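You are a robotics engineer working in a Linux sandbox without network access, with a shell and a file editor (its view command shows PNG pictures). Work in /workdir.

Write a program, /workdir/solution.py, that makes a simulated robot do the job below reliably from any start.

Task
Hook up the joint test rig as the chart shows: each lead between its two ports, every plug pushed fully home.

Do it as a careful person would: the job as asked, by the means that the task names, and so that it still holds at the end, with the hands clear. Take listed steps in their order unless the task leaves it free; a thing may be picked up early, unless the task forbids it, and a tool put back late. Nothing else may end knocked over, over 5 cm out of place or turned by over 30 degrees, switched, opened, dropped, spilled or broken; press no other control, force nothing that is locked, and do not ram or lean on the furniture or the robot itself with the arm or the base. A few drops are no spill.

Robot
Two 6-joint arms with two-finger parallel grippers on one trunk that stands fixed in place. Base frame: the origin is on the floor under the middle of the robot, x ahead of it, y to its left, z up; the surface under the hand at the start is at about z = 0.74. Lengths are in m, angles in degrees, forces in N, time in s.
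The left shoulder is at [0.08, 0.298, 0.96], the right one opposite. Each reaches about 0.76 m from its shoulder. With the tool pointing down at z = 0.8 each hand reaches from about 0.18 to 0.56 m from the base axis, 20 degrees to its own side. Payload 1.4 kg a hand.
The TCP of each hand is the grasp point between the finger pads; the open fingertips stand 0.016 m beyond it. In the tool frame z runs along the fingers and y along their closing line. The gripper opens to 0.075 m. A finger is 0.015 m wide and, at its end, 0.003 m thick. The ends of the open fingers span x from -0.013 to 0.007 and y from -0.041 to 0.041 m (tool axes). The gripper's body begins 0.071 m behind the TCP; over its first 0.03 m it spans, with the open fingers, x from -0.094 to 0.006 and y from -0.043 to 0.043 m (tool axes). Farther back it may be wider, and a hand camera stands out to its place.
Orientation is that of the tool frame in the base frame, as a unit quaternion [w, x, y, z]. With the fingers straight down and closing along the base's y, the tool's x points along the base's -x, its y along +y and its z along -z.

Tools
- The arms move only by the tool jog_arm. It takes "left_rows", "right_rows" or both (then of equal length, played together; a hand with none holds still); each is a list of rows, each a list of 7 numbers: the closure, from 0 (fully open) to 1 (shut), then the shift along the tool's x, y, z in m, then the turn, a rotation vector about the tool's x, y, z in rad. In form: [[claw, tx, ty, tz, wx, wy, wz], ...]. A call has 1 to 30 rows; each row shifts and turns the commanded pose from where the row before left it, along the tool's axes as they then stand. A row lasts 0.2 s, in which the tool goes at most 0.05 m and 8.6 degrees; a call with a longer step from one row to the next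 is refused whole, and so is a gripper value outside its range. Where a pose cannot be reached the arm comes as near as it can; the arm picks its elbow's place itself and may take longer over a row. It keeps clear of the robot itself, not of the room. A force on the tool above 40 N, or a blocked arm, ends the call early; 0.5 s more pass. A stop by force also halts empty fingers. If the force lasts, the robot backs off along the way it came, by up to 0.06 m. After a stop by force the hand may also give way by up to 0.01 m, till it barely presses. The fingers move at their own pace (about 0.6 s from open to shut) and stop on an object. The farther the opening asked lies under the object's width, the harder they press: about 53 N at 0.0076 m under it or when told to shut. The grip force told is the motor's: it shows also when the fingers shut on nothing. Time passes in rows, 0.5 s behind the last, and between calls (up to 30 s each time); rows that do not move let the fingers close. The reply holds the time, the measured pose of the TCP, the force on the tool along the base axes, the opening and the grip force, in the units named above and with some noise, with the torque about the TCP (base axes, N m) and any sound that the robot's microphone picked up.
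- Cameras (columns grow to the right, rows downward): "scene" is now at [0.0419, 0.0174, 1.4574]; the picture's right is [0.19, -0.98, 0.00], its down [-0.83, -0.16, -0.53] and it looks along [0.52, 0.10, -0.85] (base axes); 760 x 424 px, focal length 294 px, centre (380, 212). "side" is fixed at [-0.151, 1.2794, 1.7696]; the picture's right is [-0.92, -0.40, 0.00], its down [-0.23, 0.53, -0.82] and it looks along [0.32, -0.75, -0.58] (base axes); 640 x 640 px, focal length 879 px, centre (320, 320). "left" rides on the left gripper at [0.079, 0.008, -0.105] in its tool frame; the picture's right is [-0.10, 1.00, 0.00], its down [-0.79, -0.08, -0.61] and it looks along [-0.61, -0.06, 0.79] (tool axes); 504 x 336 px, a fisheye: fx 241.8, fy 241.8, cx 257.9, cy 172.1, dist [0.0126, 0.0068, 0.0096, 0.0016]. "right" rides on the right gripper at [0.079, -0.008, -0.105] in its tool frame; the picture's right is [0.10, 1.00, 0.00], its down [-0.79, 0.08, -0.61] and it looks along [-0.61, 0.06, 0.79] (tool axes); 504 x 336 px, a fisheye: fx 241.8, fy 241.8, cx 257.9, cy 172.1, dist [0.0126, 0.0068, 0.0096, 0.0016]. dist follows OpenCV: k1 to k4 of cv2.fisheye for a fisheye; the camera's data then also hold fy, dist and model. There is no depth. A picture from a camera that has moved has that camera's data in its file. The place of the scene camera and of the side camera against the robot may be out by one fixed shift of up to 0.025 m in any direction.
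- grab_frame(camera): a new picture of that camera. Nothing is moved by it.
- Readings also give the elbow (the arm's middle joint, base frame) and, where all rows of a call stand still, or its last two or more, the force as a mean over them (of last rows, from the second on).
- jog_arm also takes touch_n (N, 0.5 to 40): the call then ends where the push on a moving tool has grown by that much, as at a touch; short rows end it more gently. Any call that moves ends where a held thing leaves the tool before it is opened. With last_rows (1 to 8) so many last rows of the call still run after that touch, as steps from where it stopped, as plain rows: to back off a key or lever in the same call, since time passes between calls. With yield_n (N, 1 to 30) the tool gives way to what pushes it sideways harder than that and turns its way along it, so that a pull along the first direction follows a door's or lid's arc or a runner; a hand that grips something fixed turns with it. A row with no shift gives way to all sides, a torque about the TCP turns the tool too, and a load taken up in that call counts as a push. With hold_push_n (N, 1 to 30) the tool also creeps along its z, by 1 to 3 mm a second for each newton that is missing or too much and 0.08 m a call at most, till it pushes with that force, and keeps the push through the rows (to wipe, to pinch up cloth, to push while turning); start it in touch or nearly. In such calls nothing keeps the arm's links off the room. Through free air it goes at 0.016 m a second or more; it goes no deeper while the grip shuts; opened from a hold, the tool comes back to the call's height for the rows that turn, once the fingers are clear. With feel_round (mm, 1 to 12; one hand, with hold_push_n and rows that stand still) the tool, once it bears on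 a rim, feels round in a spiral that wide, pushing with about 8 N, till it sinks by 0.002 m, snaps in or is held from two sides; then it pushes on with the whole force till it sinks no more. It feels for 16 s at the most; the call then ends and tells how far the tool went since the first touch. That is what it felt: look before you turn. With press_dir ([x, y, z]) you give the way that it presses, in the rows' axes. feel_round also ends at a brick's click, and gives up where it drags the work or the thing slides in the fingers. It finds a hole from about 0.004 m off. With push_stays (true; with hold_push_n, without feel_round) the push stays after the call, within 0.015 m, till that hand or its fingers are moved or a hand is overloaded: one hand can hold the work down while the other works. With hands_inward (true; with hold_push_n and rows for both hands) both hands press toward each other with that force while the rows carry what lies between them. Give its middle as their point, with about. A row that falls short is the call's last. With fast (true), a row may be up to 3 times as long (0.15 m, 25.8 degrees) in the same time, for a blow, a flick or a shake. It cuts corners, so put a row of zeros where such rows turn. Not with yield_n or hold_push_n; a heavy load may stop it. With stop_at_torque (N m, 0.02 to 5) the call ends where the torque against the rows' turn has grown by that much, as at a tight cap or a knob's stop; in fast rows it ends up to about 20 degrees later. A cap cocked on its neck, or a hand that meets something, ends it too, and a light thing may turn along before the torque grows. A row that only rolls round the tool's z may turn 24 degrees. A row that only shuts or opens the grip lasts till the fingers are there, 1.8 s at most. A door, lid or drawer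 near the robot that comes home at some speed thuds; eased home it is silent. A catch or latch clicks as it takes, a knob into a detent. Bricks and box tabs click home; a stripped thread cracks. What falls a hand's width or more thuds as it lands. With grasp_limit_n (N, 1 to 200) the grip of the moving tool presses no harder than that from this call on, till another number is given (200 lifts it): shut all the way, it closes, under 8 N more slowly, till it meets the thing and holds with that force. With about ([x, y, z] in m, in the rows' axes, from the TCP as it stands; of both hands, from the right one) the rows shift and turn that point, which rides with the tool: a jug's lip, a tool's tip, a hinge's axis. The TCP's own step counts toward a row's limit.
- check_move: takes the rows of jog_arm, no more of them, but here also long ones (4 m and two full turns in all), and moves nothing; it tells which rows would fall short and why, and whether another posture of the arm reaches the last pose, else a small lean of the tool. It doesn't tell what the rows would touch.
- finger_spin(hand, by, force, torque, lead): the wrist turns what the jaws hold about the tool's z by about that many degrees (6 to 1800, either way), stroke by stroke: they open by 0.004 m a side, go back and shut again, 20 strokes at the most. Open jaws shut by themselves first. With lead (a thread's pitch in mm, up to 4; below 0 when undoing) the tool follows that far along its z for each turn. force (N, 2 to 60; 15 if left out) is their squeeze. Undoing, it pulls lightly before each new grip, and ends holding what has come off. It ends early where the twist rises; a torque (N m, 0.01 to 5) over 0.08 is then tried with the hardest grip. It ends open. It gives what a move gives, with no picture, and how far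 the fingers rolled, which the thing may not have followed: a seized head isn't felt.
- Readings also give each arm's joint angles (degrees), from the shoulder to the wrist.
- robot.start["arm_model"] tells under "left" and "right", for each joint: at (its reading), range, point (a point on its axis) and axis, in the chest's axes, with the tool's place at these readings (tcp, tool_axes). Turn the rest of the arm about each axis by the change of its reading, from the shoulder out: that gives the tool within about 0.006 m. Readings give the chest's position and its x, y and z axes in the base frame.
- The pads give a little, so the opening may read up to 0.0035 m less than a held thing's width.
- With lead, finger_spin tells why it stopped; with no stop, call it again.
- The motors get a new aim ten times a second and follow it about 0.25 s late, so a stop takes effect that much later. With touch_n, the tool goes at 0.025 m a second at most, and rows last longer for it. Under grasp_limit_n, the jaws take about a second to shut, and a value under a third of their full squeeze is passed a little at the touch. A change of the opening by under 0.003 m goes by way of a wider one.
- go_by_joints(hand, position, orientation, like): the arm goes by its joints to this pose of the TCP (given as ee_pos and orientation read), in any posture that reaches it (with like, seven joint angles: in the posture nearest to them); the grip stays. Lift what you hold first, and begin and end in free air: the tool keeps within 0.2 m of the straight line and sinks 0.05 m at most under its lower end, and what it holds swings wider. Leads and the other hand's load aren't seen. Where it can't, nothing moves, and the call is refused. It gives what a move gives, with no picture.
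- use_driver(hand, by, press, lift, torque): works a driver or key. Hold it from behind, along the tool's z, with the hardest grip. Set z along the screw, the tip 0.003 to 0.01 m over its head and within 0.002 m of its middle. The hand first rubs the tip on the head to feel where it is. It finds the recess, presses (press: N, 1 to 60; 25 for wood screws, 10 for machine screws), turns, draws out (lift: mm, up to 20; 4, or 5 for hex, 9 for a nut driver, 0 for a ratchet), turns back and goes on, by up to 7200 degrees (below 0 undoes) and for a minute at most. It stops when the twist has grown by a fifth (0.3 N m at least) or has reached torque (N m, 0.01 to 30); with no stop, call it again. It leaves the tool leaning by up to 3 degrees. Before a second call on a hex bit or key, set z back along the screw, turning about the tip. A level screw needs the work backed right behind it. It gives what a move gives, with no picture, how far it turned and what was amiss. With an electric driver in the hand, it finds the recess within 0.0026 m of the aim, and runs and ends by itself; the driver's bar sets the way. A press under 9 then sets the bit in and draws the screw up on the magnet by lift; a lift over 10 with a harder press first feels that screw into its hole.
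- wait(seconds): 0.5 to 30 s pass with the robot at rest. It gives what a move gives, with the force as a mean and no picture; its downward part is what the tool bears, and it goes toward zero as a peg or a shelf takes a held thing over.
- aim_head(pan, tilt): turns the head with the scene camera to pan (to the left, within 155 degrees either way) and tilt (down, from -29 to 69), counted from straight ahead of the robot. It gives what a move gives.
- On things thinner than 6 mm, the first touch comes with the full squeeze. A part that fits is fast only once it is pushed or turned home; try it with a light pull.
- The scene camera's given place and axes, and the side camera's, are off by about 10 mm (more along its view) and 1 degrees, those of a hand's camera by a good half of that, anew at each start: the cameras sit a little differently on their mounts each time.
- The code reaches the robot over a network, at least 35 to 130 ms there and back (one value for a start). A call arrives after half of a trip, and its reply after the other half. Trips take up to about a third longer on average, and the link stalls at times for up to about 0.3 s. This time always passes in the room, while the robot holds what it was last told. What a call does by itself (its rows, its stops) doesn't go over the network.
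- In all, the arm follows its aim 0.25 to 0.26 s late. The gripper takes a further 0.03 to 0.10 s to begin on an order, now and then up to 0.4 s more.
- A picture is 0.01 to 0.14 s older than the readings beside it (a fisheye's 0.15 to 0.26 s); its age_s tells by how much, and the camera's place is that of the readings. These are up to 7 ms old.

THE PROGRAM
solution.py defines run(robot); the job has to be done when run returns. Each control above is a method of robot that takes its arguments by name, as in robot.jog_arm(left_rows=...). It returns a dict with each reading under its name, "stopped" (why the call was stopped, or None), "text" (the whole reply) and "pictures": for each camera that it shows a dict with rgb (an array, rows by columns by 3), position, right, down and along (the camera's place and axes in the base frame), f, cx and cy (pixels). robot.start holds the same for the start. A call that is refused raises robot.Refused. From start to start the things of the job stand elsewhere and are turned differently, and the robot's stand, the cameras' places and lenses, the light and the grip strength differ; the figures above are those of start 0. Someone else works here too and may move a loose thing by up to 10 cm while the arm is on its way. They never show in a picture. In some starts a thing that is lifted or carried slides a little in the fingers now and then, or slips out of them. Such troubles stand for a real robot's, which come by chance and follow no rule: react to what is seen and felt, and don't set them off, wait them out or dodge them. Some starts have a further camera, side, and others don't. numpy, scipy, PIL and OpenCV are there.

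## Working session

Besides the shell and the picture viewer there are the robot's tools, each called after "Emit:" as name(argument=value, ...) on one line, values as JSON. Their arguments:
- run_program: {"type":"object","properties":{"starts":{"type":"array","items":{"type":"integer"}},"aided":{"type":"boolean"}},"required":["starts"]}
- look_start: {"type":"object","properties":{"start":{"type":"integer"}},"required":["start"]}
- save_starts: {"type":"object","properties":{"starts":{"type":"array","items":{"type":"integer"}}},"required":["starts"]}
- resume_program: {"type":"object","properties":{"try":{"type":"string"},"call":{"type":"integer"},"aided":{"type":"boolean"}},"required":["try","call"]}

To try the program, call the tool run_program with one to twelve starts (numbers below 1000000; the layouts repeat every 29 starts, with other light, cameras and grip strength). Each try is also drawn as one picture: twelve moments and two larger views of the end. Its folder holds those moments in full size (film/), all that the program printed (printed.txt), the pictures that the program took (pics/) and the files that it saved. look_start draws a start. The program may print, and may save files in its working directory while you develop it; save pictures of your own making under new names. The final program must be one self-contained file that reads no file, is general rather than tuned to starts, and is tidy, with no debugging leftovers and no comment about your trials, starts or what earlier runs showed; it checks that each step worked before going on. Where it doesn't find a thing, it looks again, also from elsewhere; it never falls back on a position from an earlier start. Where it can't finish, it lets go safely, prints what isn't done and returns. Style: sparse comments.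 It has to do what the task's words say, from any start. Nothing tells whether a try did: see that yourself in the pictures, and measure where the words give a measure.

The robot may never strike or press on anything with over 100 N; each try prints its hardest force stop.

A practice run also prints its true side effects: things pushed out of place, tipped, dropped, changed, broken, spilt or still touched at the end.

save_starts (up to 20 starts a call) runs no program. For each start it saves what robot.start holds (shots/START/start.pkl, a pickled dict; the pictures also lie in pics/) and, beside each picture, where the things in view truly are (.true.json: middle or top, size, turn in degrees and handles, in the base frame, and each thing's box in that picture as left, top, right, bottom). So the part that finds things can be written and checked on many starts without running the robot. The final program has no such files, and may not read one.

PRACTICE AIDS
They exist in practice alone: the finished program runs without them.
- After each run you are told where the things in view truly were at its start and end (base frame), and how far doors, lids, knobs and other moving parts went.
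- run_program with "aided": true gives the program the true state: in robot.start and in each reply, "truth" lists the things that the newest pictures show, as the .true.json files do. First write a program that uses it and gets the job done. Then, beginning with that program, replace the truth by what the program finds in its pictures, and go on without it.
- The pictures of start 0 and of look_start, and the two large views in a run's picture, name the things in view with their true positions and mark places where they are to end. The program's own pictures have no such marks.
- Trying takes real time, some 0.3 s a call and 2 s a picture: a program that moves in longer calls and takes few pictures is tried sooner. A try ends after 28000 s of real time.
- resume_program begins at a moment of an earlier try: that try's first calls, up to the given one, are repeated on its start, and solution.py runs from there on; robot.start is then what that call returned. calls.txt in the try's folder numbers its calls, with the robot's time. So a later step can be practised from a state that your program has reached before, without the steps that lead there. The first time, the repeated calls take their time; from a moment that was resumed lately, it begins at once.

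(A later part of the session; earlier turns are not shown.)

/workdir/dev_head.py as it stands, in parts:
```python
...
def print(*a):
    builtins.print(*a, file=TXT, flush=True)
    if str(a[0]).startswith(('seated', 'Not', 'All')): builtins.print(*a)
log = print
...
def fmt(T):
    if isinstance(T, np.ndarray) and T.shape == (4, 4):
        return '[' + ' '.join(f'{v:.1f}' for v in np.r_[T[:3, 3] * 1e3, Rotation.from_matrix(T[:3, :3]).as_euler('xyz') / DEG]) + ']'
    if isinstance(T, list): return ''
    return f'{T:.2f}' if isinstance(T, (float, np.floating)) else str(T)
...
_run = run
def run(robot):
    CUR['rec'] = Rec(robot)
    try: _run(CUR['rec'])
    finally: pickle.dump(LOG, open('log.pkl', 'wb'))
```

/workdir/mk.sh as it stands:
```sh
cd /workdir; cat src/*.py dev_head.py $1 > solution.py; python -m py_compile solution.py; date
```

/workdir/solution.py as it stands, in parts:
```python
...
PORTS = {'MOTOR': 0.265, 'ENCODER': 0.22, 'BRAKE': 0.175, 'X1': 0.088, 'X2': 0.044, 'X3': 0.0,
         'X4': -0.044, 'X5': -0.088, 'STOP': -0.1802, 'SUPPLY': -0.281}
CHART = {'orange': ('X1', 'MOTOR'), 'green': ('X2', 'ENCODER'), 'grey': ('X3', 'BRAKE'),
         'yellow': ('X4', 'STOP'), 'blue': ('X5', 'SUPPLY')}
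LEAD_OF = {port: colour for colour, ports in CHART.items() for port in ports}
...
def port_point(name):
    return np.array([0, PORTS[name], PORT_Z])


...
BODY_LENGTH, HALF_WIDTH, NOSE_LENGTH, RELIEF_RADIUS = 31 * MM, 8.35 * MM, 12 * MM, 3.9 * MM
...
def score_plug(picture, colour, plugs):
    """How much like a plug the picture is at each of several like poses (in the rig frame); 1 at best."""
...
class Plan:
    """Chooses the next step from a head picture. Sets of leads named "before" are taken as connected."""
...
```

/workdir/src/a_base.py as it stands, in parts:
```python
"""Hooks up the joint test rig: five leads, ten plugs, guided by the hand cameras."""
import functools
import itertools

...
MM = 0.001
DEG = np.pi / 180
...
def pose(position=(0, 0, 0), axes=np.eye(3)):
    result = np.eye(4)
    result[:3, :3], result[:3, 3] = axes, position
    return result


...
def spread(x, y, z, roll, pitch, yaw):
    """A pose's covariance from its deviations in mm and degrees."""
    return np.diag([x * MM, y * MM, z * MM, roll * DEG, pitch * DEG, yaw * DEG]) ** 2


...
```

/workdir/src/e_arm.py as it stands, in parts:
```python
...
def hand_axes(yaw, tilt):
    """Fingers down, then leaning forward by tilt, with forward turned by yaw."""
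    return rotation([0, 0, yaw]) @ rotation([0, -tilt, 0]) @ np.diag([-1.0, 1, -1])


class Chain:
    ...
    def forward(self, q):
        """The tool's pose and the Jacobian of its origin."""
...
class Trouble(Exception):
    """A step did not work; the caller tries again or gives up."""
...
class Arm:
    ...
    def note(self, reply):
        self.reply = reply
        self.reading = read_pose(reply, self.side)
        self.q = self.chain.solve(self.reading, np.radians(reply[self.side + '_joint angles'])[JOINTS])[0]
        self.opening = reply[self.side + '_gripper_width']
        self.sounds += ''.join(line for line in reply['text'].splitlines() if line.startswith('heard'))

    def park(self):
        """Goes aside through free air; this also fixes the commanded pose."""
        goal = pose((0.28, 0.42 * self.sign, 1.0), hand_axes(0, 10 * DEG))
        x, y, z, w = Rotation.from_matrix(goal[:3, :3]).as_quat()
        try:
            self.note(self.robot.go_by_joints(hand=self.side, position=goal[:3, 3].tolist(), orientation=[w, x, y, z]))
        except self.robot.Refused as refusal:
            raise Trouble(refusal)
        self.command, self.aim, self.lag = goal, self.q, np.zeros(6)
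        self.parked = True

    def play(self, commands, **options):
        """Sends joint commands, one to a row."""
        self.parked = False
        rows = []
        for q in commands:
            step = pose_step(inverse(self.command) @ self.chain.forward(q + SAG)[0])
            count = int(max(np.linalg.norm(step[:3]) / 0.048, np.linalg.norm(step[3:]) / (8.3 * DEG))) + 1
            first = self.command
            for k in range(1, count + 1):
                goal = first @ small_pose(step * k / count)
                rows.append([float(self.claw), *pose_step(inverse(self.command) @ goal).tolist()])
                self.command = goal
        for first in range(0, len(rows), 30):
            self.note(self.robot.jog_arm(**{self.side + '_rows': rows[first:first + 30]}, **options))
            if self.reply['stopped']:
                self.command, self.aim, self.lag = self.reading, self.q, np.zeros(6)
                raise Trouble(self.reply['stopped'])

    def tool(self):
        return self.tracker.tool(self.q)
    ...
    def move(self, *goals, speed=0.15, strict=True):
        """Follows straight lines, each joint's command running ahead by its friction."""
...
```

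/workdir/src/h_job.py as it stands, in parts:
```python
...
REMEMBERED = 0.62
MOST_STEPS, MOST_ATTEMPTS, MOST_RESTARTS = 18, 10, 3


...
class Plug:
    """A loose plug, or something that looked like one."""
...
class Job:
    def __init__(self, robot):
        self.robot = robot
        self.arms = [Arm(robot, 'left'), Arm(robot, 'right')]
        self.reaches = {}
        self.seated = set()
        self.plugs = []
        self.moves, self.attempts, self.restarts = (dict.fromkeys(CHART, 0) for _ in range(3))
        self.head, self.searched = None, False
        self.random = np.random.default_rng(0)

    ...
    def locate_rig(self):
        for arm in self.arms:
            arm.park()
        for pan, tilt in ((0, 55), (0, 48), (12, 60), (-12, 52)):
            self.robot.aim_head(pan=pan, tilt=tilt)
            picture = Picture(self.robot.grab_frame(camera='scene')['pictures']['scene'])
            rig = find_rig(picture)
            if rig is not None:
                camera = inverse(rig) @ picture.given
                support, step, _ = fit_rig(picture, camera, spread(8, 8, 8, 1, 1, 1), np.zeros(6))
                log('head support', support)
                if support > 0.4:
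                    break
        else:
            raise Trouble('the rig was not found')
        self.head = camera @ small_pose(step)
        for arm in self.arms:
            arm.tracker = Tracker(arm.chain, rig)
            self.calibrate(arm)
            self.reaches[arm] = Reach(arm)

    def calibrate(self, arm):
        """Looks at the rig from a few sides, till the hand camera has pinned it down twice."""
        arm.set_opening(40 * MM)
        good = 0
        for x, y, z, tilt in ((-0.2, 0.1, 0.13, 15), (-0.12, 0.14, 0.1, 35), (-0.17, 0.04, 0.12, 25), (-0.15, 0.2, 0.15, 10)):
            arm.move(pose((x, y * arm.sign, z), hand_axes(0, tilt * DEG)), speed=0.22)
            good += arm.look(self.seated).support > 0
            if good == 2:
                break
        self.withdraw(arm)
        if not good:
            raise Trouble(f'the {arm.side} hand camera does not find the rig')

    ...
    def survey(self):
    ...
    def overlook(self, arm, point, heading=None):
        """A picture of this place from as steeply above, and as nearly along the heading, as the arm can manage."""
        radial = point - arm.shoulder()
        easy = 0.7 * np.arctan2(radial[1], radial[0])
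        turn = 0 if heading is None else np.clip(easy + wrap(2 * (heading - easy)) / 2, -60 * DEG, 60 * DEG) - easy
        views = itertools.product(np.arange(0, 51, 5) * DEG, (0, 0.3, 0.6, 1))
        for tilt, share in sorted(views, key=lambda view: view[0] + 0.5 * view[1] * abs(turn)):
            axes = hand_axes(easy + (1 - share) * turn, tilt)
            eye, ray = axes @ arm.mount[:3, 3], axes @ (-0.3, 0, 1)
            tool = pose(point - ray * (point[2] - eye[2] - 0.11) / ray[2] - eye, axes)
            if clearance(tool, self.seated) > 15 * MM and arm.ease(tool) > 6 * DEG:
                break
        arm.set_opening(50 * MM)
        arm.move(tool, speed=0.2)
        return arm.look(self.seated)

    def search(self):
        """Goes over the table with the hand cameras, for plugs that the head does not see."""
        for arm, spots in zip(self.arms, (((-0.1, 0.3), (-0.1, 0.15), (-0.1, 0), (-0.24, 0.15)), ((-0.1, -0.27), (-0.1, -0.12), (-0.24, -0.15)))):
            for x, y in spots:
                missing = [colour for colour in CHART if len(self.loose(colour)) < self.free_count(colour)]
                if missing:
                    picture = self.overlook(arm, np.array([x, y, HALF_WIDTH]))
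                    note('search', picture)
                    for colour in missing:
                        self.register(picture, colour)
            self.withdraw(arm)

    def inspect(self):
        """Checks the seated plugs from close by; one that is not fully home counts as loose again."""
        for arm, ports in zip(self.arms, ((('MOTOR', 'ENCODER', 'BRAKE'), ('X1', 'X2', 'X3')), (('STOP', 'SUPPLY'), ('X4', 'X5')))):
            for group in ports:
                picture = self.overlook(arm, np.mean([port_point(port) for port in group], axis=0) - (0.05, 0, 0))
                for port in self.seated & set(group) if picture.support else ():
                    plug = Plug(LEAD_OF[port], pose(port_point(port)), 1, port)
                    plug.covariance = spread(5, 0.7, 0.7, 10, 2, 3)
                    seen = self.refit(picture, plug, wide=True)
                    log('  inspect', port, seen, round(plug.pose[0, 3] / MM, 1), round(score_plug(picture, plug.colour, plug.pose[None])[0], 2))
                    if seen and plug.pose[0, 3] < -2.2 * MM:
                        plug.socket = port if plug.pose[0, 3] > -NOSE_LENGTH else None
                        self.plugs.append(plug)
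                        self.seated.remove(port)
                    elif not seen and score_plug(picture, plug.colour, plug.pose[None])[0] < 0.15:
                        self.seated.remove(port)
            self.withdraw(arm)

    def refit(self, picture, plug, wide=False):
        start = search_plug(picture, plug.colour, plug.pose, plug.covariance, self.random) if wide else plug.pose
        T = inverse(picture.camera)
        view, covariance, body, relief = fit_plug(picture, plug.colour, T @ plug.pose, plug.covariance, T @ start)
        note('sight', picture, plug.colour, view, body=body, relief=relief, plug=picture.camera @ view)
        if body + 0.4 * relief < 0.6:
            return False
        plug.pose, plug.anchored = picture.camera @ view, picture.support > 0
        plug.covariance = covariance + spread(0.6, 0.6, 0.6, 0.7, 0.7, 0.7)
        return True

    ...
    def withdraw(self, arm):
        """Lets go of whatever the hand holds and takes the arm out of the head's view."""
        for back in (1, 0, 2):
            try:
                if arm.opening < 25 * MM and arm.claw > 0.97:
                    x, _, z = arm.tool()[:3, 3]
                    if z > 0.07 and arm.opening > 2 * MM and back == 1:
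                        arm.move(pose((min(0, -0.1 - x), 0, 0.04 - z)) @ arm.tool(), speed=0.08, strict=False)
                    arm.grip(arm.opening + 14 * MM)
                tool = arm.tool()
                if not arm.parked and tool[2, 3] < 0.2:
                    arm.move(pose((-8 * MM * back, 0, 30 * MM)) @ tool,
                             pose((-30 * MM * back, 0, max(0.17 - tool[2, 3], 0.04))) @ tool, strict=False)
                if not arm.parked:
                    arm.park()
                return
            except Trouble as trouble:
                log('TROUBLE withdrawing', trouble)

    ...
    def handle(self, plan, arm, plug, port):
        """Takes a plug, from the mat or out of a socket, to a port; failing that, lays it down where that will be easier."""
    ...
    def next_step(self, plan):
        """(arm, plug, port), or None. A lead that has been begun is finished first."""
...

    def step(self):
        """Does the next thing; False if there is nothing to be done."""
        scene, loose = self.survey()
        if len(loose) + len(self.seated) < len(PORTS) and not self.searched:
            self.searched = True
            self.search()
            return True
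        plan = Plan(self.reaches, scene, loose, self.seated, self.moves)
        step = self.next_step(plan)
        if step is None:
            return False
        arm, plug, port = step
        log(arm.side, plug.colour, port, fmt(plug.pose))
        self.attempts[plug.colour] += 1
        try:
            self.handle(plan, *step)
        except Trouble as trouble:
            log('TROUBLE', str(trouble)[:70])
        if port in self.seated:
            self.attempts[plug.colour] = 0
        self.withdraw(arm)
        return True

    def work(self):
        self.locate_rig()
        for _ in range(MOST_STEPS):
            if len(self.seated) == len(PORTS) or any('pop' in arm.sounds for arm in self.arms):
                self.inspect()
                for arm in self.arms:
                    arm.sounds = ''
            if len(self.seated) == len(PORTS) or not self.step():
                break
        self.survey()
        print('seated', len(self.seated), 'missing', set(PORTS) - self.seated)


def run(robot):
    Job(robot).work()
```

```bash
cd /workdir && python - <<'E'
def edit(p, *pairs):
    s=open(p).read()
    for a,b in pairs:
        assert s.count(a)==1,(p,a,s.count(a))
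        s=s.replace(a,b)
    open(p,'w').write(s)
s=open('src/h_job.py').read()
a=s.index('    def inspect('); b=s.index('    def refit(')
s=s[:a]+'''    def judge(self, picture, port):
        """Whether the picture tells how a plug sits; one that is not fully home counts as loose again."""
        plug = Plug(LEAD_OF[port], pose(port_point(port)), 1, port)
        plug.covariance = spread(5, 0.7, 0.7, 10, 2, 3)
        seen = self.refit(picture, plug, wide=True)
        log('  inspect', port, seen, round(plug.pose[0, 3] / MM, 1), round(score_plug(picture, plug.colour, plug.pose[None])[0], 2))
        if seen and plug.pose[0, 3] < -(2.2 + 0.6 * self.doubts[port]) * MM:
            self.doubts[port] += 1
            plug.socket = port if plug.pose[0, 3] > -NOSE_LENGTH else None
            self.plugs.append(plug)
            self.seated.remove(port)
        elif not seen and score_plug(picture, plug.colour, plug.pose[None])[0] < 0.15:
            self.seated.remove(port)
        return seen or port not in self.seated

    def inspect(self):
        """Checks the seated plugs from close by."""
        for arm, groups in zip(self.arms, PORT_GROUPS):
            for group in groups:
                ports = sorted(self.seated & set(group))
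                for back, heading in ((0.05, None), (0.035, 0), (0.07, 0.3 * arm.sign)):
                    if ports:
                        picture = self.overlook(arm, np.mean([port_point(port) for port in ports], axis=0) - (back, 0, 0), heading)
                        ports = [port for port in ports if not (picture.support and self.judge(picture, port))]
            self.withdraw(arm)
        for arm in self.arms:
            arm.sounds = ''

'''+s[b:]
a=s.index('    def step(')
s=s[:a]+'''    def step(self):
        """Does the next thing; False if there is nothing to be done."""
        scene, loose = self.survey()
        if len(loose) + len(self.seated) < len(PORTS) and not self.searched:
            self.searched = True
            self.search()
            return True
        plan = Plan(self.reaches, scene, loose, self.seated, self.moves)
        step = self.next_step(plan)
        if step is None:
            return False
        arm, plug, port = step
        log(arm.side, plug.colour, port, fmt(plug.pose))
        self.attempts[plug.colour] += 1
        self.handle(plan, *step)
        if port in self.seated:
            self.attempts[plug.colour] = 0
        return True

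    def work(self):
        """Goes on till all plugs have been seen to be home, or till fresh looks bring no way forward."""
        self.locate_rig()
        stalls = 0
        for _ in range(MOST_STEPS):
            try:
                if len(self.seated) == len(PORTS) or any('pop' in arm.sounds for arm in self.arms):
                    self.inspect()
                    if len(self.seated) == len(PORTS):
                        return
                if not self.step():
                    stalls += 1
                    if stalls > MOST_STALLS:
                        return
                    self.inspect()
                    self.plugs = [plug for plug in self.plugs if plug.socket]
                    self.searched, self.attempts = False, dict.fromkeys(CHART, 0)
            except Trouble as trouble:
                log('TROUBLE', str(trouble)[:70])
            for arm in self.arms:
                self.withdraw(arm)


def run(robot):
    job = Job(robot)
    try:
        job.work()
    except Trouble as trouble:
        print('Stopped:', trouble)
    finally:
        for arm in job.arms:
            if arm.tracker:
                job.withdraw(arm)
    missing = [f'{LEAD_OF[port]} lead at {port}' for port in PORTS if port not in job.seated]
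    print('Not done: ' + ', '.join(missing) if missing else 'All ten plugs are home.')
'''
open('src/h_job.py','w').write(s)
edit('src/h_job.py',
("MOST_STEPS, MOST_ATTEMPTS, MOST_RESTARTS = 18, 10, 3\n","""MOST_STEPS, MOST_ATTEMPTS, MOST_RESTARTS, MOST_STALLS = 22, 10, 3, 2
PORT_GROUPS = (('MOTOR', 'ENCODER', 'BRAKE'), ('X1', 'X2', 'X3')), (('STOP', 'SUPPLY'), ('X4', 'X5'))
SEARCH_SPOTS = ((-0.1, 0.3), (-0.1, 0.15), (-0.1, 0), (-0.24, 0.15)), ((-0.1, -0.27), (-0.1, -0.12), (-0.24, -0.15))
"""),
("zip(self.arms, (((-0.1, 0.3), (-0.1, 0.15), (-0.1, 0), (-0.24, 0.15)), ((-0.1, -0.27), (-0.1, -0.12), (-0.24, -0.15))))","zip(self.arms, SEARCH_SPOTS)"),
("        self.head, self.searched = None, False\n","        self.doubts = dict.fromkeys(PORTS, 0)\n        self.head, self.searched = None, False\n"),
("hand_axes(0, tilt * DEG)), speed=0.22)","hand_axes(0, tilt * DEG)), speed=0.22, strict=False)"),
("        arm.move(tool, speed=0.2)\n","        arm.move(tool, speed=0.2, strict=False)\n"),
("        for back in (1, 0, 2):\n            try:","        for back in () if arm.parked else (1, 0, 2):\n            try:"),
("                if not arm.parked and tool[2, 3] < 0.2:","                if tool[2, 3] < 0.2:"),
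("                if not arm.parked:\n                    arm.park()","                arm.park()"),
)
edit('src/e_arm.py',
('''        goal = pose((0.28, 0.42 * self.sign, 1.0), hand_axes(0, 10 * DEG))
        x, y, z, w = Rotation.from_matrix(goal[:3, :3]).as_quat()
        try:
            self.note(self.robot.go_by_joints(hand=self.side, position=goal[:3, 3].tolist(), orientation=[w, x, y, z]))
        except self.robot.Refused as refusal:
            raise Trouble(refusal)
        self.command, self.aim, self.lag = goal, self.q, np.zeros(6)
        self.parked = True
''','''        for x, y, z in ((0.28, 0.42, 1.0), (0.3, 0.36, 1.02), (0.3, 0.3, 0.98)):
            goal = pose((x, y * self.sign, z), hand_axes(0, 10 * DEG))
            orientation = np.roll(Rotation.from_matrix(goal[:3, :3]).as_quat(), 1).tolist()
            with contextlib.suppress(self.robot.Refused):
                self.note(self.robot.go_by_joints(hand=self.side, position=goal[:3, 3].tolist(), orientation=orientation))
                self.heed_stop()
                self.command, self.aim, self.lag, self.parked = goal, self.q, np.zeros(6), True
                return
        raise Trouble(f'the {self.side} arm cannot go aside')

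    def heed_stop(self):
        if self.reply['stopped']:
            self.command, self.aim, self.lag = self.reading, self.q, np.zeros(6)
            raise Trouble(self.reply['stopped'])
'''),
('''            if self.reply['stopped']:
                self.command, self.aim, self.lag = self.reading, self.q, np.zeros(6)
                raise Trouble(self.reply['stopped'])

    def tool''','''            self.heed_stop()

    def tool'''))
edit('src/a_base.py',("import functools\n","import contextlib\nimport functools\n"))
edit('dev_head.py',("    try: _run(CUR['rec'])\n","    try: _run(CUR['rec']); CUR['job'].survey()\n"))
E
sh mk.sh; python -m pyflakes solution.py 2>/dev/null | head
```

```text
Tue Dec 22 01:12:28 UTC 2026
```

Emit:
run_program(starts=[29,30,31,32,35,36,37,39,40,41,43,47])

```text
start 29: the program ran to its end; ended at 1144 s after 534 calls; force stops 0; side effects: none; picture: runs/022_start29/film.png
truly, at the start (base frame, m): orange lead middle [0.264, 0.119, 0.743]; orange plug middle [0.383, 0.179, 0.748], turned -81.0 degrees; orange plug middle [0.396, 0.1, 0.748], turned -81.0 degrees; green lead middle [0.306, -0.05, 0.745]; green plug middle [0.425, 0.021, 0.748], turned -74.0 degrees; green plug middle [0.431, -0.057, 0.749], turned -75.0 degrees; grey lead middle [0.263, 0.332, 0.743]; grey plug middle [0.378, 0.398, 0.748], turned -78.0 degrees; grey plug middle [0.395, 0.32, 0.748], turned -78.0 degrees; yellow lead middle [0.363, -0.112, 0.744]; yellow plug middle [0.492, -0.144, 0.748], turned -122.0 degrees; yellow plug middle [0.451, -0.212, 0.748], turned -121.0 degrees; blue lead middle [0.37, 0.21, 0.746]; blue plug middle [0.499, 0.181, 0.748], turned -122.0 degrees; blue plug middle [0.457, 0.113, 0.748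], turned -122.0 degrees; manifold middle [0.308, -0.348, 0.746], turned -80.0 degrees
truly, at the end (base frame, m): orange lead middle [0.413, 0.289, 0.757]; orange plug middle [0.534, 0.374, 0.775], turned -90.0 degrees; orange plug middle [0.534, 0.197, 0.775], turned -91.0 degrees; green lead middle [0.412, 0.238, 0.757]; green plug middle [0.533, 0.329, 0.774], turned -90.0 degrees; green plug middle [0.533, 0.153, 0.774], turned -90.0 degrees; grey lead middle [0.413, 0.197, 0.757]; grey plug middle [0.533, 0.284, 0.775], turned -90.0 degrees; grey plug middle [0.533, 0.109, 0.775], turned -90.0 degrees; yellow lead middle [0.41, -0.005, 0.756]; yellow plug middle [0.533, 0.065, 0.775], turned -89.0 degrees; yellow plug middle [0.533, -0.071, 0.775], turned -90.0 degrees; blue lead middle [0.415, -0.076, 0.759]; blue plug middle [0.533, 0.02, 0.775], turned -89.0 degrees; blue plug middle [0.533, -0.171, 0.775], turned -92.0 degrees; coupling middle [0.308, -0.468, 0.749], turned -70.0 degrees
All ten plugs are home.

start 30: the simulator could not run this start; take another

start 31: the simulator could not run this start; take another

start 32: the program ran to its end; ended at 1278 s after 545 calls; force stops 0; side effects: none; picture: runs/022_start32/film.png
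truly, at the start (base frame, m): orange lead middle [0.344, 0.022, 0.748]; orange plug middle [0.457, 0.092, 0.748], turned -81.0 degrees; orange plug middle [0.471, 0.013, 0.748], turned -78.0 degrees; green lead middle [0.273, -0.007, 0.745]; green plug middle [0.402, 0.015, 0.749], turned -100.0 degrees; green plug middle [0.394, -0.068, 0.748], turned -99.0 degrees; grey lead middle [0.287, 0.152, 0.744]; grey plug middle [0.394, 0.23, 0.748], turned -71.0 degrees; grey plug middle [0.419, 0.154, 0.748], turned -71.0 degrees; yellow lead middle [0.306, -0.133, 0.744]; yellow plug middle [0.439, -0.122, 0.748], turned -103.0 degrees; yellow plug middle [0.42, -0.2, 0.748], turned -103.0 degrees; blue lead middle [0.344, 0.013, 0.744]; blue plug middle [0.471, 0.052, 0.748], turned -91.0 degrees; blue plug middle [0.47, -0.028, 0.748], turned -91.0 degrees; manifold middle [0.308, -0.448, 0.746], turned -80.0 degrees
truly, at the end (base frame, m): orange lead middle [0.458, 0.222, 0.771]; orange plug middle [0.534, 0.097, 0.775], turned -90.0 degrees; orange plug middle [0.534, 0.274, 0.775], turned -90.0 degrees; green lead middle [0.412, 0.139, 0.758]; green plug middle [0.533, 0.228, 0.775], turned -87.0 degrees; green plug middle [0.533, 0.053, 0.775], turned -92.0 degrees; grey lead middle [0.413, 0.097, 0.756]; grey plug middle [0.533, 0.184, 0.775], turned -90.0 degrees; grey plug middle [0.533, 0.009, 0.775], turned -90.0 degrees; yellow lead middle [0.41, -0.106, 0.756]; yellow plug middle [0.533, -0.035, 0.775], turned -90.0 degrees; yellow plug middle [0.533, -0.171, 0.775], turned -90.0 degrees; blue lead middle [0.415, -0.173, 0.758]; blue plug middle [0.533, -0.08, 0.775], turned -89.0 degrees; blue plug middle [0.533, -0.271, 0.775], turned -91.0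 degrees; manifold middle [0.308, -0.448, 0.746], turned -80.0 degrees
All ten plugs are home.

start 35: the program ran to its end; ended at 1006 s after 477 calls; force stops 0; side effects: none; picture: runs/022_start35/film.png
truly, at the start (base frame, m): orange lead middle [0.27, 0.127, 0.745]; orange plug middle [0.379, 0.179, 0.748], turned -85.0 degrees; orange plug middle [0.411, 0.111, 0.748], turned -87.0 degrees; green lead middle [0.362, -0.035, 0.744]; green plug middle [0.49, 0.002, 0.748], turned -92.0 degrees; green plug middle [0.488, -0.078, 0.748], turned -92.0 degrees; grey lead middle [0.301, 0.218, 0.745]; grey plug middle [0.424, 0.286, 0.748], turned -73.0 degrees; grey plug middle [0.425, 0.2, 0.748], turned -80.0 degrees; yellow lead middle [0.346, -0.337, 0.744]; yellow plug middle [0.448, -0.252, 0.748], turned -68.0 degrees; yellow plug middle [0.478, -0.326, 0.748], turned -68.0 degrees; blue lead middle [0.355, 0.106, 0.744]; blue plug middle [0.494, 0.104, 0.748], turned -103.0 degrees; blue plug middle [0.461, 0.049, 0.748], turned -98.0 degrees; manifold middle [0.308, -0.448, 0.746], turned -80.0 degrees
truly, at the end (base frame, m): orange lead middle [0.413, 0.186, 0.756]; orange plug middle [0.534, 0.274, 0.775], turned -90.0 degrees; orange plug middle [0.534, 0.097, 0.775], turned -90.0 degrees; green lead middle [0.412, 0.142, 0.757]; green plug middle [0.533, 0.229, 0.775], turned -89.0 degrees; green plug middle [0.533, 0.053, 0.775], turned -91.0 degrees; grey lead middle [0.413, 0.098, 0.759]; grey plug middle [0.533, 0.184, 0.775], turned -90.0 degrees; grey plug middle [0.533, 0.009, 0.775], turned -90.0 degrees; yellow lead middle [0.41, -0.104, 0.757]; yellow plug middle [0.533, -0.035, 0.775], turned -90.0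 degrees; yellow plug middle [0.533, -0.171, 0.775], turned -90.0 degrees; blue lead middle [0.415, -0.174, 0.757]; blue plug middle [0.533, -0.079, 0.775], turned -89.0 degrees; blue plug middle [0.533, -0.271, 0.775], turned -90.0 degrees; manifold middle [0.308, -0.448, 0.746], turned -80.0 degrees
All ten plugs are home.

start 36: the program ran to its end; ended at 864 s after 429 calls; force stops 0; side effects: none; picture: runs/022_start36/film.png
truly, at the start (base frame, m): orange lead middle [0.291, 0.17, 0.744]; orange plug middle [0.424, 0.16, 0.748], turned -112.0 degrees; orange plug middle [0.394, 0.086, 0.748], turned -112.0 degrees; green lead middle [0.269, 0.031, 0.743]; green plug middle [0.397, -0.001, 0.748], turned -122.0 degrees; green plug middle [0.355, -0.069, 0.748], turned -122.0 degrees; grey lead middle [0.315, 0.33, 0.744]; grey plug middle [0.448, 0.329, 0.748], turned -108.0 degrees; grey plug middle [0.423, 0.253, 0.748], turned -108.0 degrees; yellow lead middle [0.353, -0.252, 0.744]; yellow plug middle [0.486, -0.249, 0.748], turned -106.0 degrees; yellow plug middle [0.463, -0.326, 0.748], turned -106.0 degrees; blue lead middle [0.366, -0.102, 0.747]; blue plug middle [0.487, -0.057, 0.748], turned -86.0 degrees; blue plug middle [0.493, -0.137, 0.748], turned -86.0 degrees; manifold middle [0.308, -0.448, 0.746], turned -80.0 degrees
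truly, at the end (base frame, m): orange lead middle [0.413, 0.184, 0.756]; orange plug middle [0.534, 0.274, 0.774], turned -90.0 degrees; orange plug middle [0.534, 0.097, 0.775], turned -90.0 degrees; green lead middle [0.412, 0.139, 0.757]; green plug middle [0.533, 0.228, 0.774], turned -88.0 degrees; green plug middle [0.533, 0.053, 0.775], turned -90.0 degrees; grey lead middle [0.413, 0.097, 0.758]; grey plug middle [0.533, 0.184, 0.775], turned -90.0 degrees; grey plug middle [0.533, 0.009, 0.775], turned -89.0 degrees; yellow lead middle [0.41, -0.103, 0.757]; yellow plug middle [0.533, -0.035, 0.775], turned -90.0 degrees; yellow plug middle [0.533, -0.171, 0.775], turned -89.0 degrees; blue lead middle [0.414, -0.174, 0.758]; blue plug middle [0.533, -0.079, 0.775], turned -89.0 degrees; blue plug middle [0.532, -0.271, 0.775], turned -90.0 degrees; manifold middle [0.308, -0.448, 0.746], turned -80.0 degrees
All ten plugs are home.

start 37: the program ran to its end; ended at 934 s after 458 calls; force stops 0; side effects: none; picture: runs/022_start37/film.png
truly, at the start (base frame, m): orange lead middle [0.307, 0.196, 0.746]; orange plug middle [0.433, 0.23, 0.748], turned -93.0 degrees; orange plug middle [0.434, 0.153, 0.748], turned -92.0 degrees; green lead middle [0.243, -0.015, 0.744]; green plug middle [0.367, 0.033, 0.748], turned -86.0 degrees; green plug middle [0.372, -0.047, 0.748], turned -86.0 degrees; grey lead middle [0.265, 0.285, 0.745]; grey plug middle [0.368, 0.376, 0.748], turned -68.0 degrees; grey plug middle [0.388, 0.303, 0.749], turned -59.0 degrees; yellow lead middle [0.32, -0.168, 0.744]; yellow plug middle [0.453, -0.173, 0.748], turned -110.0 degrees; yellow plug middle [0.426, -0.248, 0.748], turned -110.0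 degrees; blue lead middle [0.315, -0.024, 0.752]; blue plug middle [0.438, 0.027, 0.748], turned -88.0 degrees; blue plug middle [0.439, -0.052, 0.748], turned -89.0 degrees; manifold middle [0.258, -0.398, 0.746], turned -80.0 degrees
truly, at the end (base frame, m): orange lead middle [0.365, 0.238, 0.755]; orange plug middle [0.484, 0.324, 0.775], turned -90.0 degrees; orange plug middle [0.484, 0.147, 0.775], turned -89.0 degrees; green lead middle [0.362, 0.19, 0.758]; green plug middle [0.483, 0.278, 0.774], turned -89.0 degrees; green plug middle [0.483, 0.103, 0.774], turned -89.0 degrees; grey lead middle [0.363, 0.146, 0.761]; grey plug middle [0.483, 0.059, 0.775], turned 90.0 degrees; grey plug middle [0.483, 0.234, 0.775], turned 90.0 degrees; yellow lead middle [0.36, -0.052, 0.757]; yellow plug middle [0.483, 0.015, 0.775], turned -90.0 degrees; yellow plug middle [0.483, -0.121, 0.775], turned -90.0 degrees; blue lead middle [0.367, -0.129, 0.761]; blue plug middle [0.483, -0.029, 0.775], turned -90.0 degrees; blue plug middle [0.483, -0.221, 0.775], turned -90.0 degrees; manifold middle [0.258, -0.398, 0.746], turned -80.0 degrees
All ten plugs are home.

start 39: the program ran to its end; ended at 1043 s after 459 calls; force stops 0; side effects: none; picture: runs/022_start39/film.png
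truly, at the start (base frame, m): orange lead middle [0.312, 0.109, 0.745]; orange plug middle [0.446, 0.102, 0.749], turned -109.0 degrees; orange plug middle [0.417, 0.027, 0.748], turned -111.0 degrees; green lead middle [0.322, -0.126, 0.745]; green plug middle [0.444, -0.074, 0.748], turned -85.0 degrees; green plug middle [0.452, -0.155, 0.748], turned -85.0 degrees; grey lead middle [0.315, 0.203, 0.745]; grey plug middle [0.398, 0.307, 0.748], turned -56.0 degrees; grey plug middle [0.441, 0.241, 0.748], turned -56.0 degrees; yellow lead middle [0.34, -0.234, 0.744]; yellow plug middle [0.469, -0.2, 0.748], turned -93.0 degrees; yellow plug middle [0.465, -0.28, 0.748], turned -93.0 degrees; blue lead middle [0.361, -0.086, 0.744]; blue plug middle [0.483, -0.035, 0.748], turned -85.0 degrees; blue plug middle [0.49, -0.115, 0.748], turned -85.0 degrees; manifold middle [0.308, -0.448, 0.746], turned -80.0 degrees
truly, at the end (base frame, m): orange lead middle [0.413, 0.185, 0.756]; orange plug middle [0.534, 0.274, 0.775], turned -89.0 degrees; orange plug middle [0.534, 0.097, 0.775], turned -90.0 degrees; green lead middle [0.412, 0.142, 0.758]; green plug middle [0.533, 0.229, 0.774], turned -90.0 degrees; green plug middle [0.533, 0.053, 0.774], turned -90.0 degrees; grey lead middle [0.413, 0.096, 0.757]; grey plug middle [0.533, 0.184, 0.775], turned -89.0 degrees; grey plug middle [0.533, 0.009, 0.775], turned -89.0 degrees; yellow lead middle [0.41, -0.101, 0.757]; yellow plug middle [0.533, -0.035, 0.775], turned -90.0 degrees; yellow plug middle [0.533, -0.171, 0.775], turned -90.0 degrees; blue lead middle [0.415, -0.175, 0.757]; blue plug middle [0.533, -0.079, 0.775], turned -90.0 degrees; blue plug middle [0.533, -0.271, 0.775], turned -90.0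 degrees; manifold middle [0.308, -0.448, 0.746], turned -80.0 degrees
All ten plugs are home.

start 40: the program ran to its end; ended at 925 s after 468 calls; force stops 0; side effects: none; picture: runs/022_start40/film.png
truly, at the start (base frame, m): orange lead middle [0.305, 0.184, 0.744]; orange plug middle [0.438, 0.179, 0.748], turned -110.0 degrees; orange plug middle [0.41, 0.103, 0.748], turned -110.0 degrees; green lead middle [0.281, -0.04, 0.745]; green plug middle [0.405, 0.005, 0.748], turned -88.0 degrees; green plug middle [0.409, -0.075, 0.749], turned -89.0 degrees; grey lead middle [0.349, 0.292, 0.744]; grey plug middle [0.482, 0.302, 0.748], turned -103.0 degrees; grey plug middle [0.463, 0.224, 0.748], turned -103.0 degrees; yellow lead middle [0.36, -0.284, 0.744]; yellow plug middle [0.462, -0.199, 0.748], turned -68.0 degrees; yellow plug middle [0.492, -0.273, 0.748], turned -68.0 degrees; blue lead middle [0.369, -0.056, 0.744]; blue plug middle [0.491, -0.003, 0.748], turned -84.0 degrees; blue plug middle [0.499, -0.082, 0.748], turned -84.0 degrees; manifold middle [0.308, -0.448, 0.746], turned -80.0 degrees
truly, at the end (base frame, m): orange lead middle [0.414, 0.182, 0.755]; orange plug middle [0.534, 0.274, 0.774], turned -90.0 degrees; orange plug middle [0.534, 0.097, 0.775], turned -89.0 degrees; green lead middle [0.412, 0.139, 0.759]; green plug middle [0.533, 0.229, 0.774], turned -89.0 degrees; green plug middle [0.533, 0.053, 0.775], turned -90.0 degrees; grey lead middle [0.413, 0.098, 0.757]; grey plug middle [0.533, 0.183, 0.775], turned -89.0 degrees; grey plug middle [0.533, 0.009, 0.775], turned -92.0 degrees; yellow lead middle [0.41, -0.101, 0.757]; yellow plug middle [0.533, -0.035, 0.775], turned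 -90.0 degrees; yellow plug middle [0.533, -0.171, 0.775], turned -90.0 degrees; blue lead middle [0.415, -0.175, 0.757]; blue plug middle [0.533, -0.079, 0.775], turned -90.0 degrees; blue plug middle [0.533, -0.271, 0.775], turned -90.0 degrees; manifold middle [0.308, -0.448, 0.746], turned -80.0 degrees
All ten plugs are home.

start 41: the program ran to its end; ended at 935 s after 493 calls; force stops 0; side effects: none; picture: runs/022_start41/film.png
truly, at the start (base frame, m): orange lead middle [0.354, 0.089, 0.744]; orange plug middle [0.452, 0.179, 0.748], turned -65.0 degrees; orange plug middle [0.486, 0.107, 0.748], turned -65.0 degrees; green lead middle [0.321, -0.124, 0.745]; green plug middle [0.433, -0.078, 0.749], turned -91.0 degrees; green plug middle [0.46, -0.152, 0.748], turned -86.0 degrees; grey lead middle [0.338, 0.317, 0.744]; grey plug middle [0.47, 0.326, 0.748], turned -104.0 degrees; grey plug middle [0.451, 0.248, 0.748], turned -104.0 degrees; yellow lead middle [0.349, -0.265, 0.744]; yellow plug middle [0.48, -0.243, 0.748], turned -98.0 degrees; yellow plug middle [0.469, -0.322, 0.748], turned -98.0 degrees; blue lead middle [0.311, -0.03, 0.745]; blue plug middle [0.42, 0.06, 0.748], turned -66.0 degrees; blue plug middle [0.434, -0.021, 0.748], turned -64.0 degrees; teal t-shirt middle [0.244, 0.603, 0.773]
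truly, at the end (base frame, m): orange lead middle [0.413, 0.184, 0.759]; orange plug middle [0.533, 0.274, 0.774], turned -90.0 degrees; orange plug middle [0.534, 0.097, 0.775], turned -90.0 degrees; green lead middle [0.412, 0.139, 0.756]; green plug middle [0.533, 0.228, 0.775], turned -87.0 degrees; green plug middle [0.533, 0.053, 0.774], turned -91.0 degrees; grey lead middle [0.413, 0.097, 0.759]; grey plug middle [0.533, 0.184, 0.775], turned -90.0 degrees; grey plug middle [0.533, 0.009, 0.775], turned -90.0 degrees; yellow lead middle [0.41, -0.104, 0.757]; yellow plug middle [0.533, -0.035, 0.775], turned -91.0 degrees; yellow plug middle [0.533, -0.171, 0.775], turned -90.0 degrees; blue lead middle [0.415, -0.174, 0.756]; blue plug middle [0.533, -0.079, 0.775], turned -90.0 degrees; blue plug middle [0.533, -0.271, 0.775], turned -91.0 degrees; manifold middle [0.308, -0.448, 0.746], turned -80.0 degrees
All ten plugs are home.

start 43: the program ran to its end; ended at 1285 s after 590 calls; force stops 0; side effects: none; picture: runs/022_start43/film.png
truly, at the start (base frame, m): orange lead middle [0.276, 0.039, 0.747]; orange plug middle [0.401, 0.083, 0.749], turned -89.0 degrees; orange plug middle [0.404, 0.01, 0.748], turned -85.0 degrees; green lead middle [0.344, -0.107, 0.744]; green plug middle [0.472, -0.07, 0.748], turned -91.0 degrees; green plug middle [0.47, -0.15, 0.748], turned -91.0 degrees; grey lead middle [0.355, 0.149, 0.745]; grey plug middle [0.459, 0.235, 0.748], turned -65.0 degrees; grey plug middle [0.482, 0.167, 0.749], turned -63.0 degrees; yellow lead middle [0.257, -0.215, 0.743]; yellow plug middle [0.389, -0.195, 0.748], turned -99.0 degrees; yellow plug middle [0.376, -0.274, 0.748], turned -99.0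 degrees; blue lead middle [0.351, 0.063, 0.745]; blue plug middle [0.474, 0.104, 0.748], turned -88.0 degrees; blue plug middle [0.48, 0.036, 0.748], turned -86.0 degrees; teal t-shirt middle [0.244, 0.603, 0.773]
truly, at the end (base frame, m): orange lead middle [0.413, 0.185, 0.756]; orange plug middle [0.534, 0.274, 0.775], turned -90.0 degrees; orange plug middle [0.534, 0.097, 0.775], turned -90.0 degrees; green lead middle [0.412, 0.141, 0.758]; green plug middle [0.533, 0.229, 0.774], turned -89.0 degrees; green plug middle [0.533, 0.053, 0.774], turned -90.0 degrees; grey lead middle [0.413, 0.095, 0.757]; grey plug middle [0.533, 0.184, 0.775], turned -89.0 degrees; grey plug middle [0.533, 0.009, 0.774], turned -89.0 degrees; yellow lead middle [0.41, -0.107, 0.757]; yellow plug middle [0.533, -0.035, 0.775], turned -90.0 degrees; yellow plug middle [0.533, -0.171, 0.775], turned -90.0 degrees; blue lead middle [0.415, -0.177, 0.756]; blue plug middle [0.533, -0.079, 0.774], turned -90.0 degrees; blue plug middle [0.533, -0.271, 0.775], turned -90.0 degrees; manifold middle [0.308, -0.448, 0.746], turned -80.0 degrees
All ten plugs are home.

start 47: the program ran to its end; ended at 958 s after 464 calls; force stops 0; side effects: none; picture: runs/022_start47/film.png
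truly, at the start (base frame, m): orange lead middle [0.261, 0.072, 0.743]; orange plug middle [0.391, 0.099, 0.748], turned -96.0 degrees; orange plug middle [0.383, 0.02, 0.748], turned -96.0 degrees; green lead middle [0.374, -0.111, 0.744]; green plug middle [0.5, -0.07, 0.748], turned -89.0 degrees; green plug middle [0.501, -0.15, 0.748], turned -89.0 degrees; grey lead middle [0.337, 0.216, 0.744]; grey plug middle [0.469, 0.232, 0.748], turned -101.0 degrees; grey plug middle [0.454, 0.153, 0.748], turned -101.0 degrees; yellow lead middle [0.357, -0.274, 0.744]; yellow plug middle [0.473, -0.209, 0.748], turned -78.0 degrees; yellow plug middle [0.489, -0.287, 0.748], turned -78.0 degrees; blue lead middle [0.36, 0.066, 0.746]; blue plug middle [0.492, 0.066, 0.748], turned -110.0 degrees; blue plug middle [0.464, -0.008, 0.748], turned -110.0 degrees; manifold middle [0.308, -0.448, 0.746], turned -80.0 degrees
truly, at the end (base frame, m): orange lead middle [0.413, 0.186, 0.757]; orange plug middle [0.534, 0.274, 0.775], turned -89.0 degrees; orange plug middle [0.534, 0.097, 0.775], turned -91.0 degrees; green lead middle [0.412, 0.139, 0.758]; green plug middle [0.533, 0.229, 0.774], turned -89.0 degrees; green plug middle [0.533, 0.053, 0.774], turned -91.0 degrees; grey lead middle [0.413, 0.097, 0.757]; grey plug middle [0.533, 0.184, 0.775], turned -89.0 degrees; grey plug middle [0.533, 0.009, 0.775], turned -89.0 degrees; yellow lead middle [0.41, -0.1, 0.756]; yellow plug middle [0.533, -0.035, 0.775], turned -90.0 degrees; yellow plug middle [0.533, -0.171, 0.775], turned -90.0 degrees; blue lead middle [0.417, -0.179, 0.757]; blue plug middle [0.533, -0.079, 0.775], turned -90.0 degrees; blue plug middle [0.533, -0.271, 0.775], turned -90.0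 degrees; manifold middle [0.308, -0.448, 0.746], turned -80.0 degrees
All ten plugs are home.
```

```bash
cd /workdir && ls && wc -l src/*.py dev_head.py && cat mk.sh && cat dig.sh && cat dev_head.py
```

```text
__pycache__
an1.py
an2.py
ba.py
clean.pkl
dev1.py
dev2.py
dev3.py
dev4.py
dev5.py
dev6.py
dev7.py
dev8.py
dev_a.py
dev_collect.py
dev_head.py
dig.sh
geo0.py
geo1.py
geo2.py
heads.pkl
kin.py
lib.py
mk.sh
mont.py
obs.pkl
pics
runs
sh2.py
shots
show.py
sim
solution.py
src
src_v1
src_v2
src_v3
src_v4
start0
t1.py
t10.py
t11.py
t12.py
t13.py
t14.py
t15.py
t16.py
t17.py
t18.py
t19.py
t2.py
t20.py
t21.py
t22.py
t23.py
t3.py
t30.py
t31.py
t32.py
t4.py
t40.py
t41.py
t42.py
t5.py
t50.py
t51.py
t52.py
t53.py
t54.py
t6.py
t7.py
t8.py
t9.py
v
  208 src/a_base.py
  185 src/b_rig.py
   60 src/c_fingers.py
  251 src/d_plugs.py
  273 src/e_arm.py
  108 src/f_grips.py
  191 src/g_plan.py
  607 src/h_job.py
   46 dev_head.py
 1929 total
cd /workdir; cat src/*.py dev_head.py $1 > solution.py; python -m py_compile solution.py; date
for s in $2; do echo; echo -n "== $s"; grep -E '^(left|right|TROUBLE|  giving|  lay|  landing|  grip|    heard|Trace)' runs/$1_start$s/log.txt | cut -c1-62 | sed 's/ 8.[34] 0.0 0.0//; s/\.[0-9] / /g; s/\.[0-9]\]/]/; s/  grip 0 1.*//;s/  */ /g' | awk '/^(left|right)/{printf "\n"} length($0){printf "%s |", $0}' | cut -c1-200; done


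import pickle, time, builtins
np.set_printoptions(suppress=True, linewidth=200, precision=2)
SEEN = set(); LOG = []; TXT = open('log.txt', 'w'); CUR = {}
def print(*a):
    builtins.print(*a, file=TXT, flush=True)
    if str(a[0]).startswith(('seated', 'Not', 'All')): builtins.print(*a)
log = print
def peek(tag, arm=None):
    if arm: return note(tag, arm.look(CUR['job'].seated))
    return
    job = CUR['job']; scene = Picture(job.robot.grab_frame(camera='scene')['pictures']['scene']); scene.camera = job.head
    note(tag, scene)
class Rec:
    def __init__(s, robot): s.robot = robot; s.start = robot.start; s.Refused = robot.Refused; s.calls = 0
    def __getattr__(s, k):
        def call(**kw):
            s.calls += 1; r = getattr(s.robot, k)(**kw)
            if k == 'grab_frame': s.last = r; s.cam = kw['camera']
            else:
                s.clock = r.get('clock')
                for l in r['text'].split('\n'):
                    if l.strip() and not l.startswith(('clock', 'left_', 'right_', 'chest', 'head pan', 'heard: snap')) and (l[:25] not in SEEN or l.startswith('heard')): SEEN.add(l[:25]); print('   ', l[:200])
            return r
        return call
def fmt(T):
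    if isinstance(T, np.ndarray) and T.shape == (4, 4):
        return '[' + ' '.join(f'{v:.1f}' for v in np.r_[T[:3, 3] * 1e3, Rotation.from_matrix(T[:3, :3]).as_euler('xyz') / DEG]) + ']'
    if isinstance(T, list): return ''
    return f'{T:.2f}' if isinstance(T, (float, np.floating)) else str(T)
def note(tag, picture, colour=None, view=None, **kw):
    rec = CUR['rec']; job = CUR['job']; data = dict(rec.last['pictures'][rec.cam]); data['rgb'] = cv2.imencode('.png', data['rgb'])[1]
    e = dict(tag=tag, side=rec.cam, data=data, truth=rec.last.get('truth'), camera=picture.camera, support=getattr(picture, 'support', 0), seated=set(job.seated), colour=colour, view=view, call=rec.calls, **kw)
    for a in job.arms:
        if a.side == rec.cam: e.update(q=a.q, aim=a.aim, mount=a.mount, state=a.tracker.state.copy(), opening=a.opening, force=a.reply[a.side + '_ft_force'])
    print(f"  {len(LOG)} c{rec.calls} t{rec.clock:.0f} {tag} s{e['support']:.2f}", ' '.join(f'{k} {fmt(v)}' for k, v in kw.items()))
    LOG.append(e)
_init = Job.__init__
def init(self, robot): CUR['job'] = self; _init(self, robot)
Job.__init__ = init
_run = run
def run(robot):
    CUR['rec'] = Rec(robot)
    try: _run(CUR['rec']); CUR['job'].survey()
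    finally: pickle.dump(LOG, open('log.pkl', 'wb'))
```

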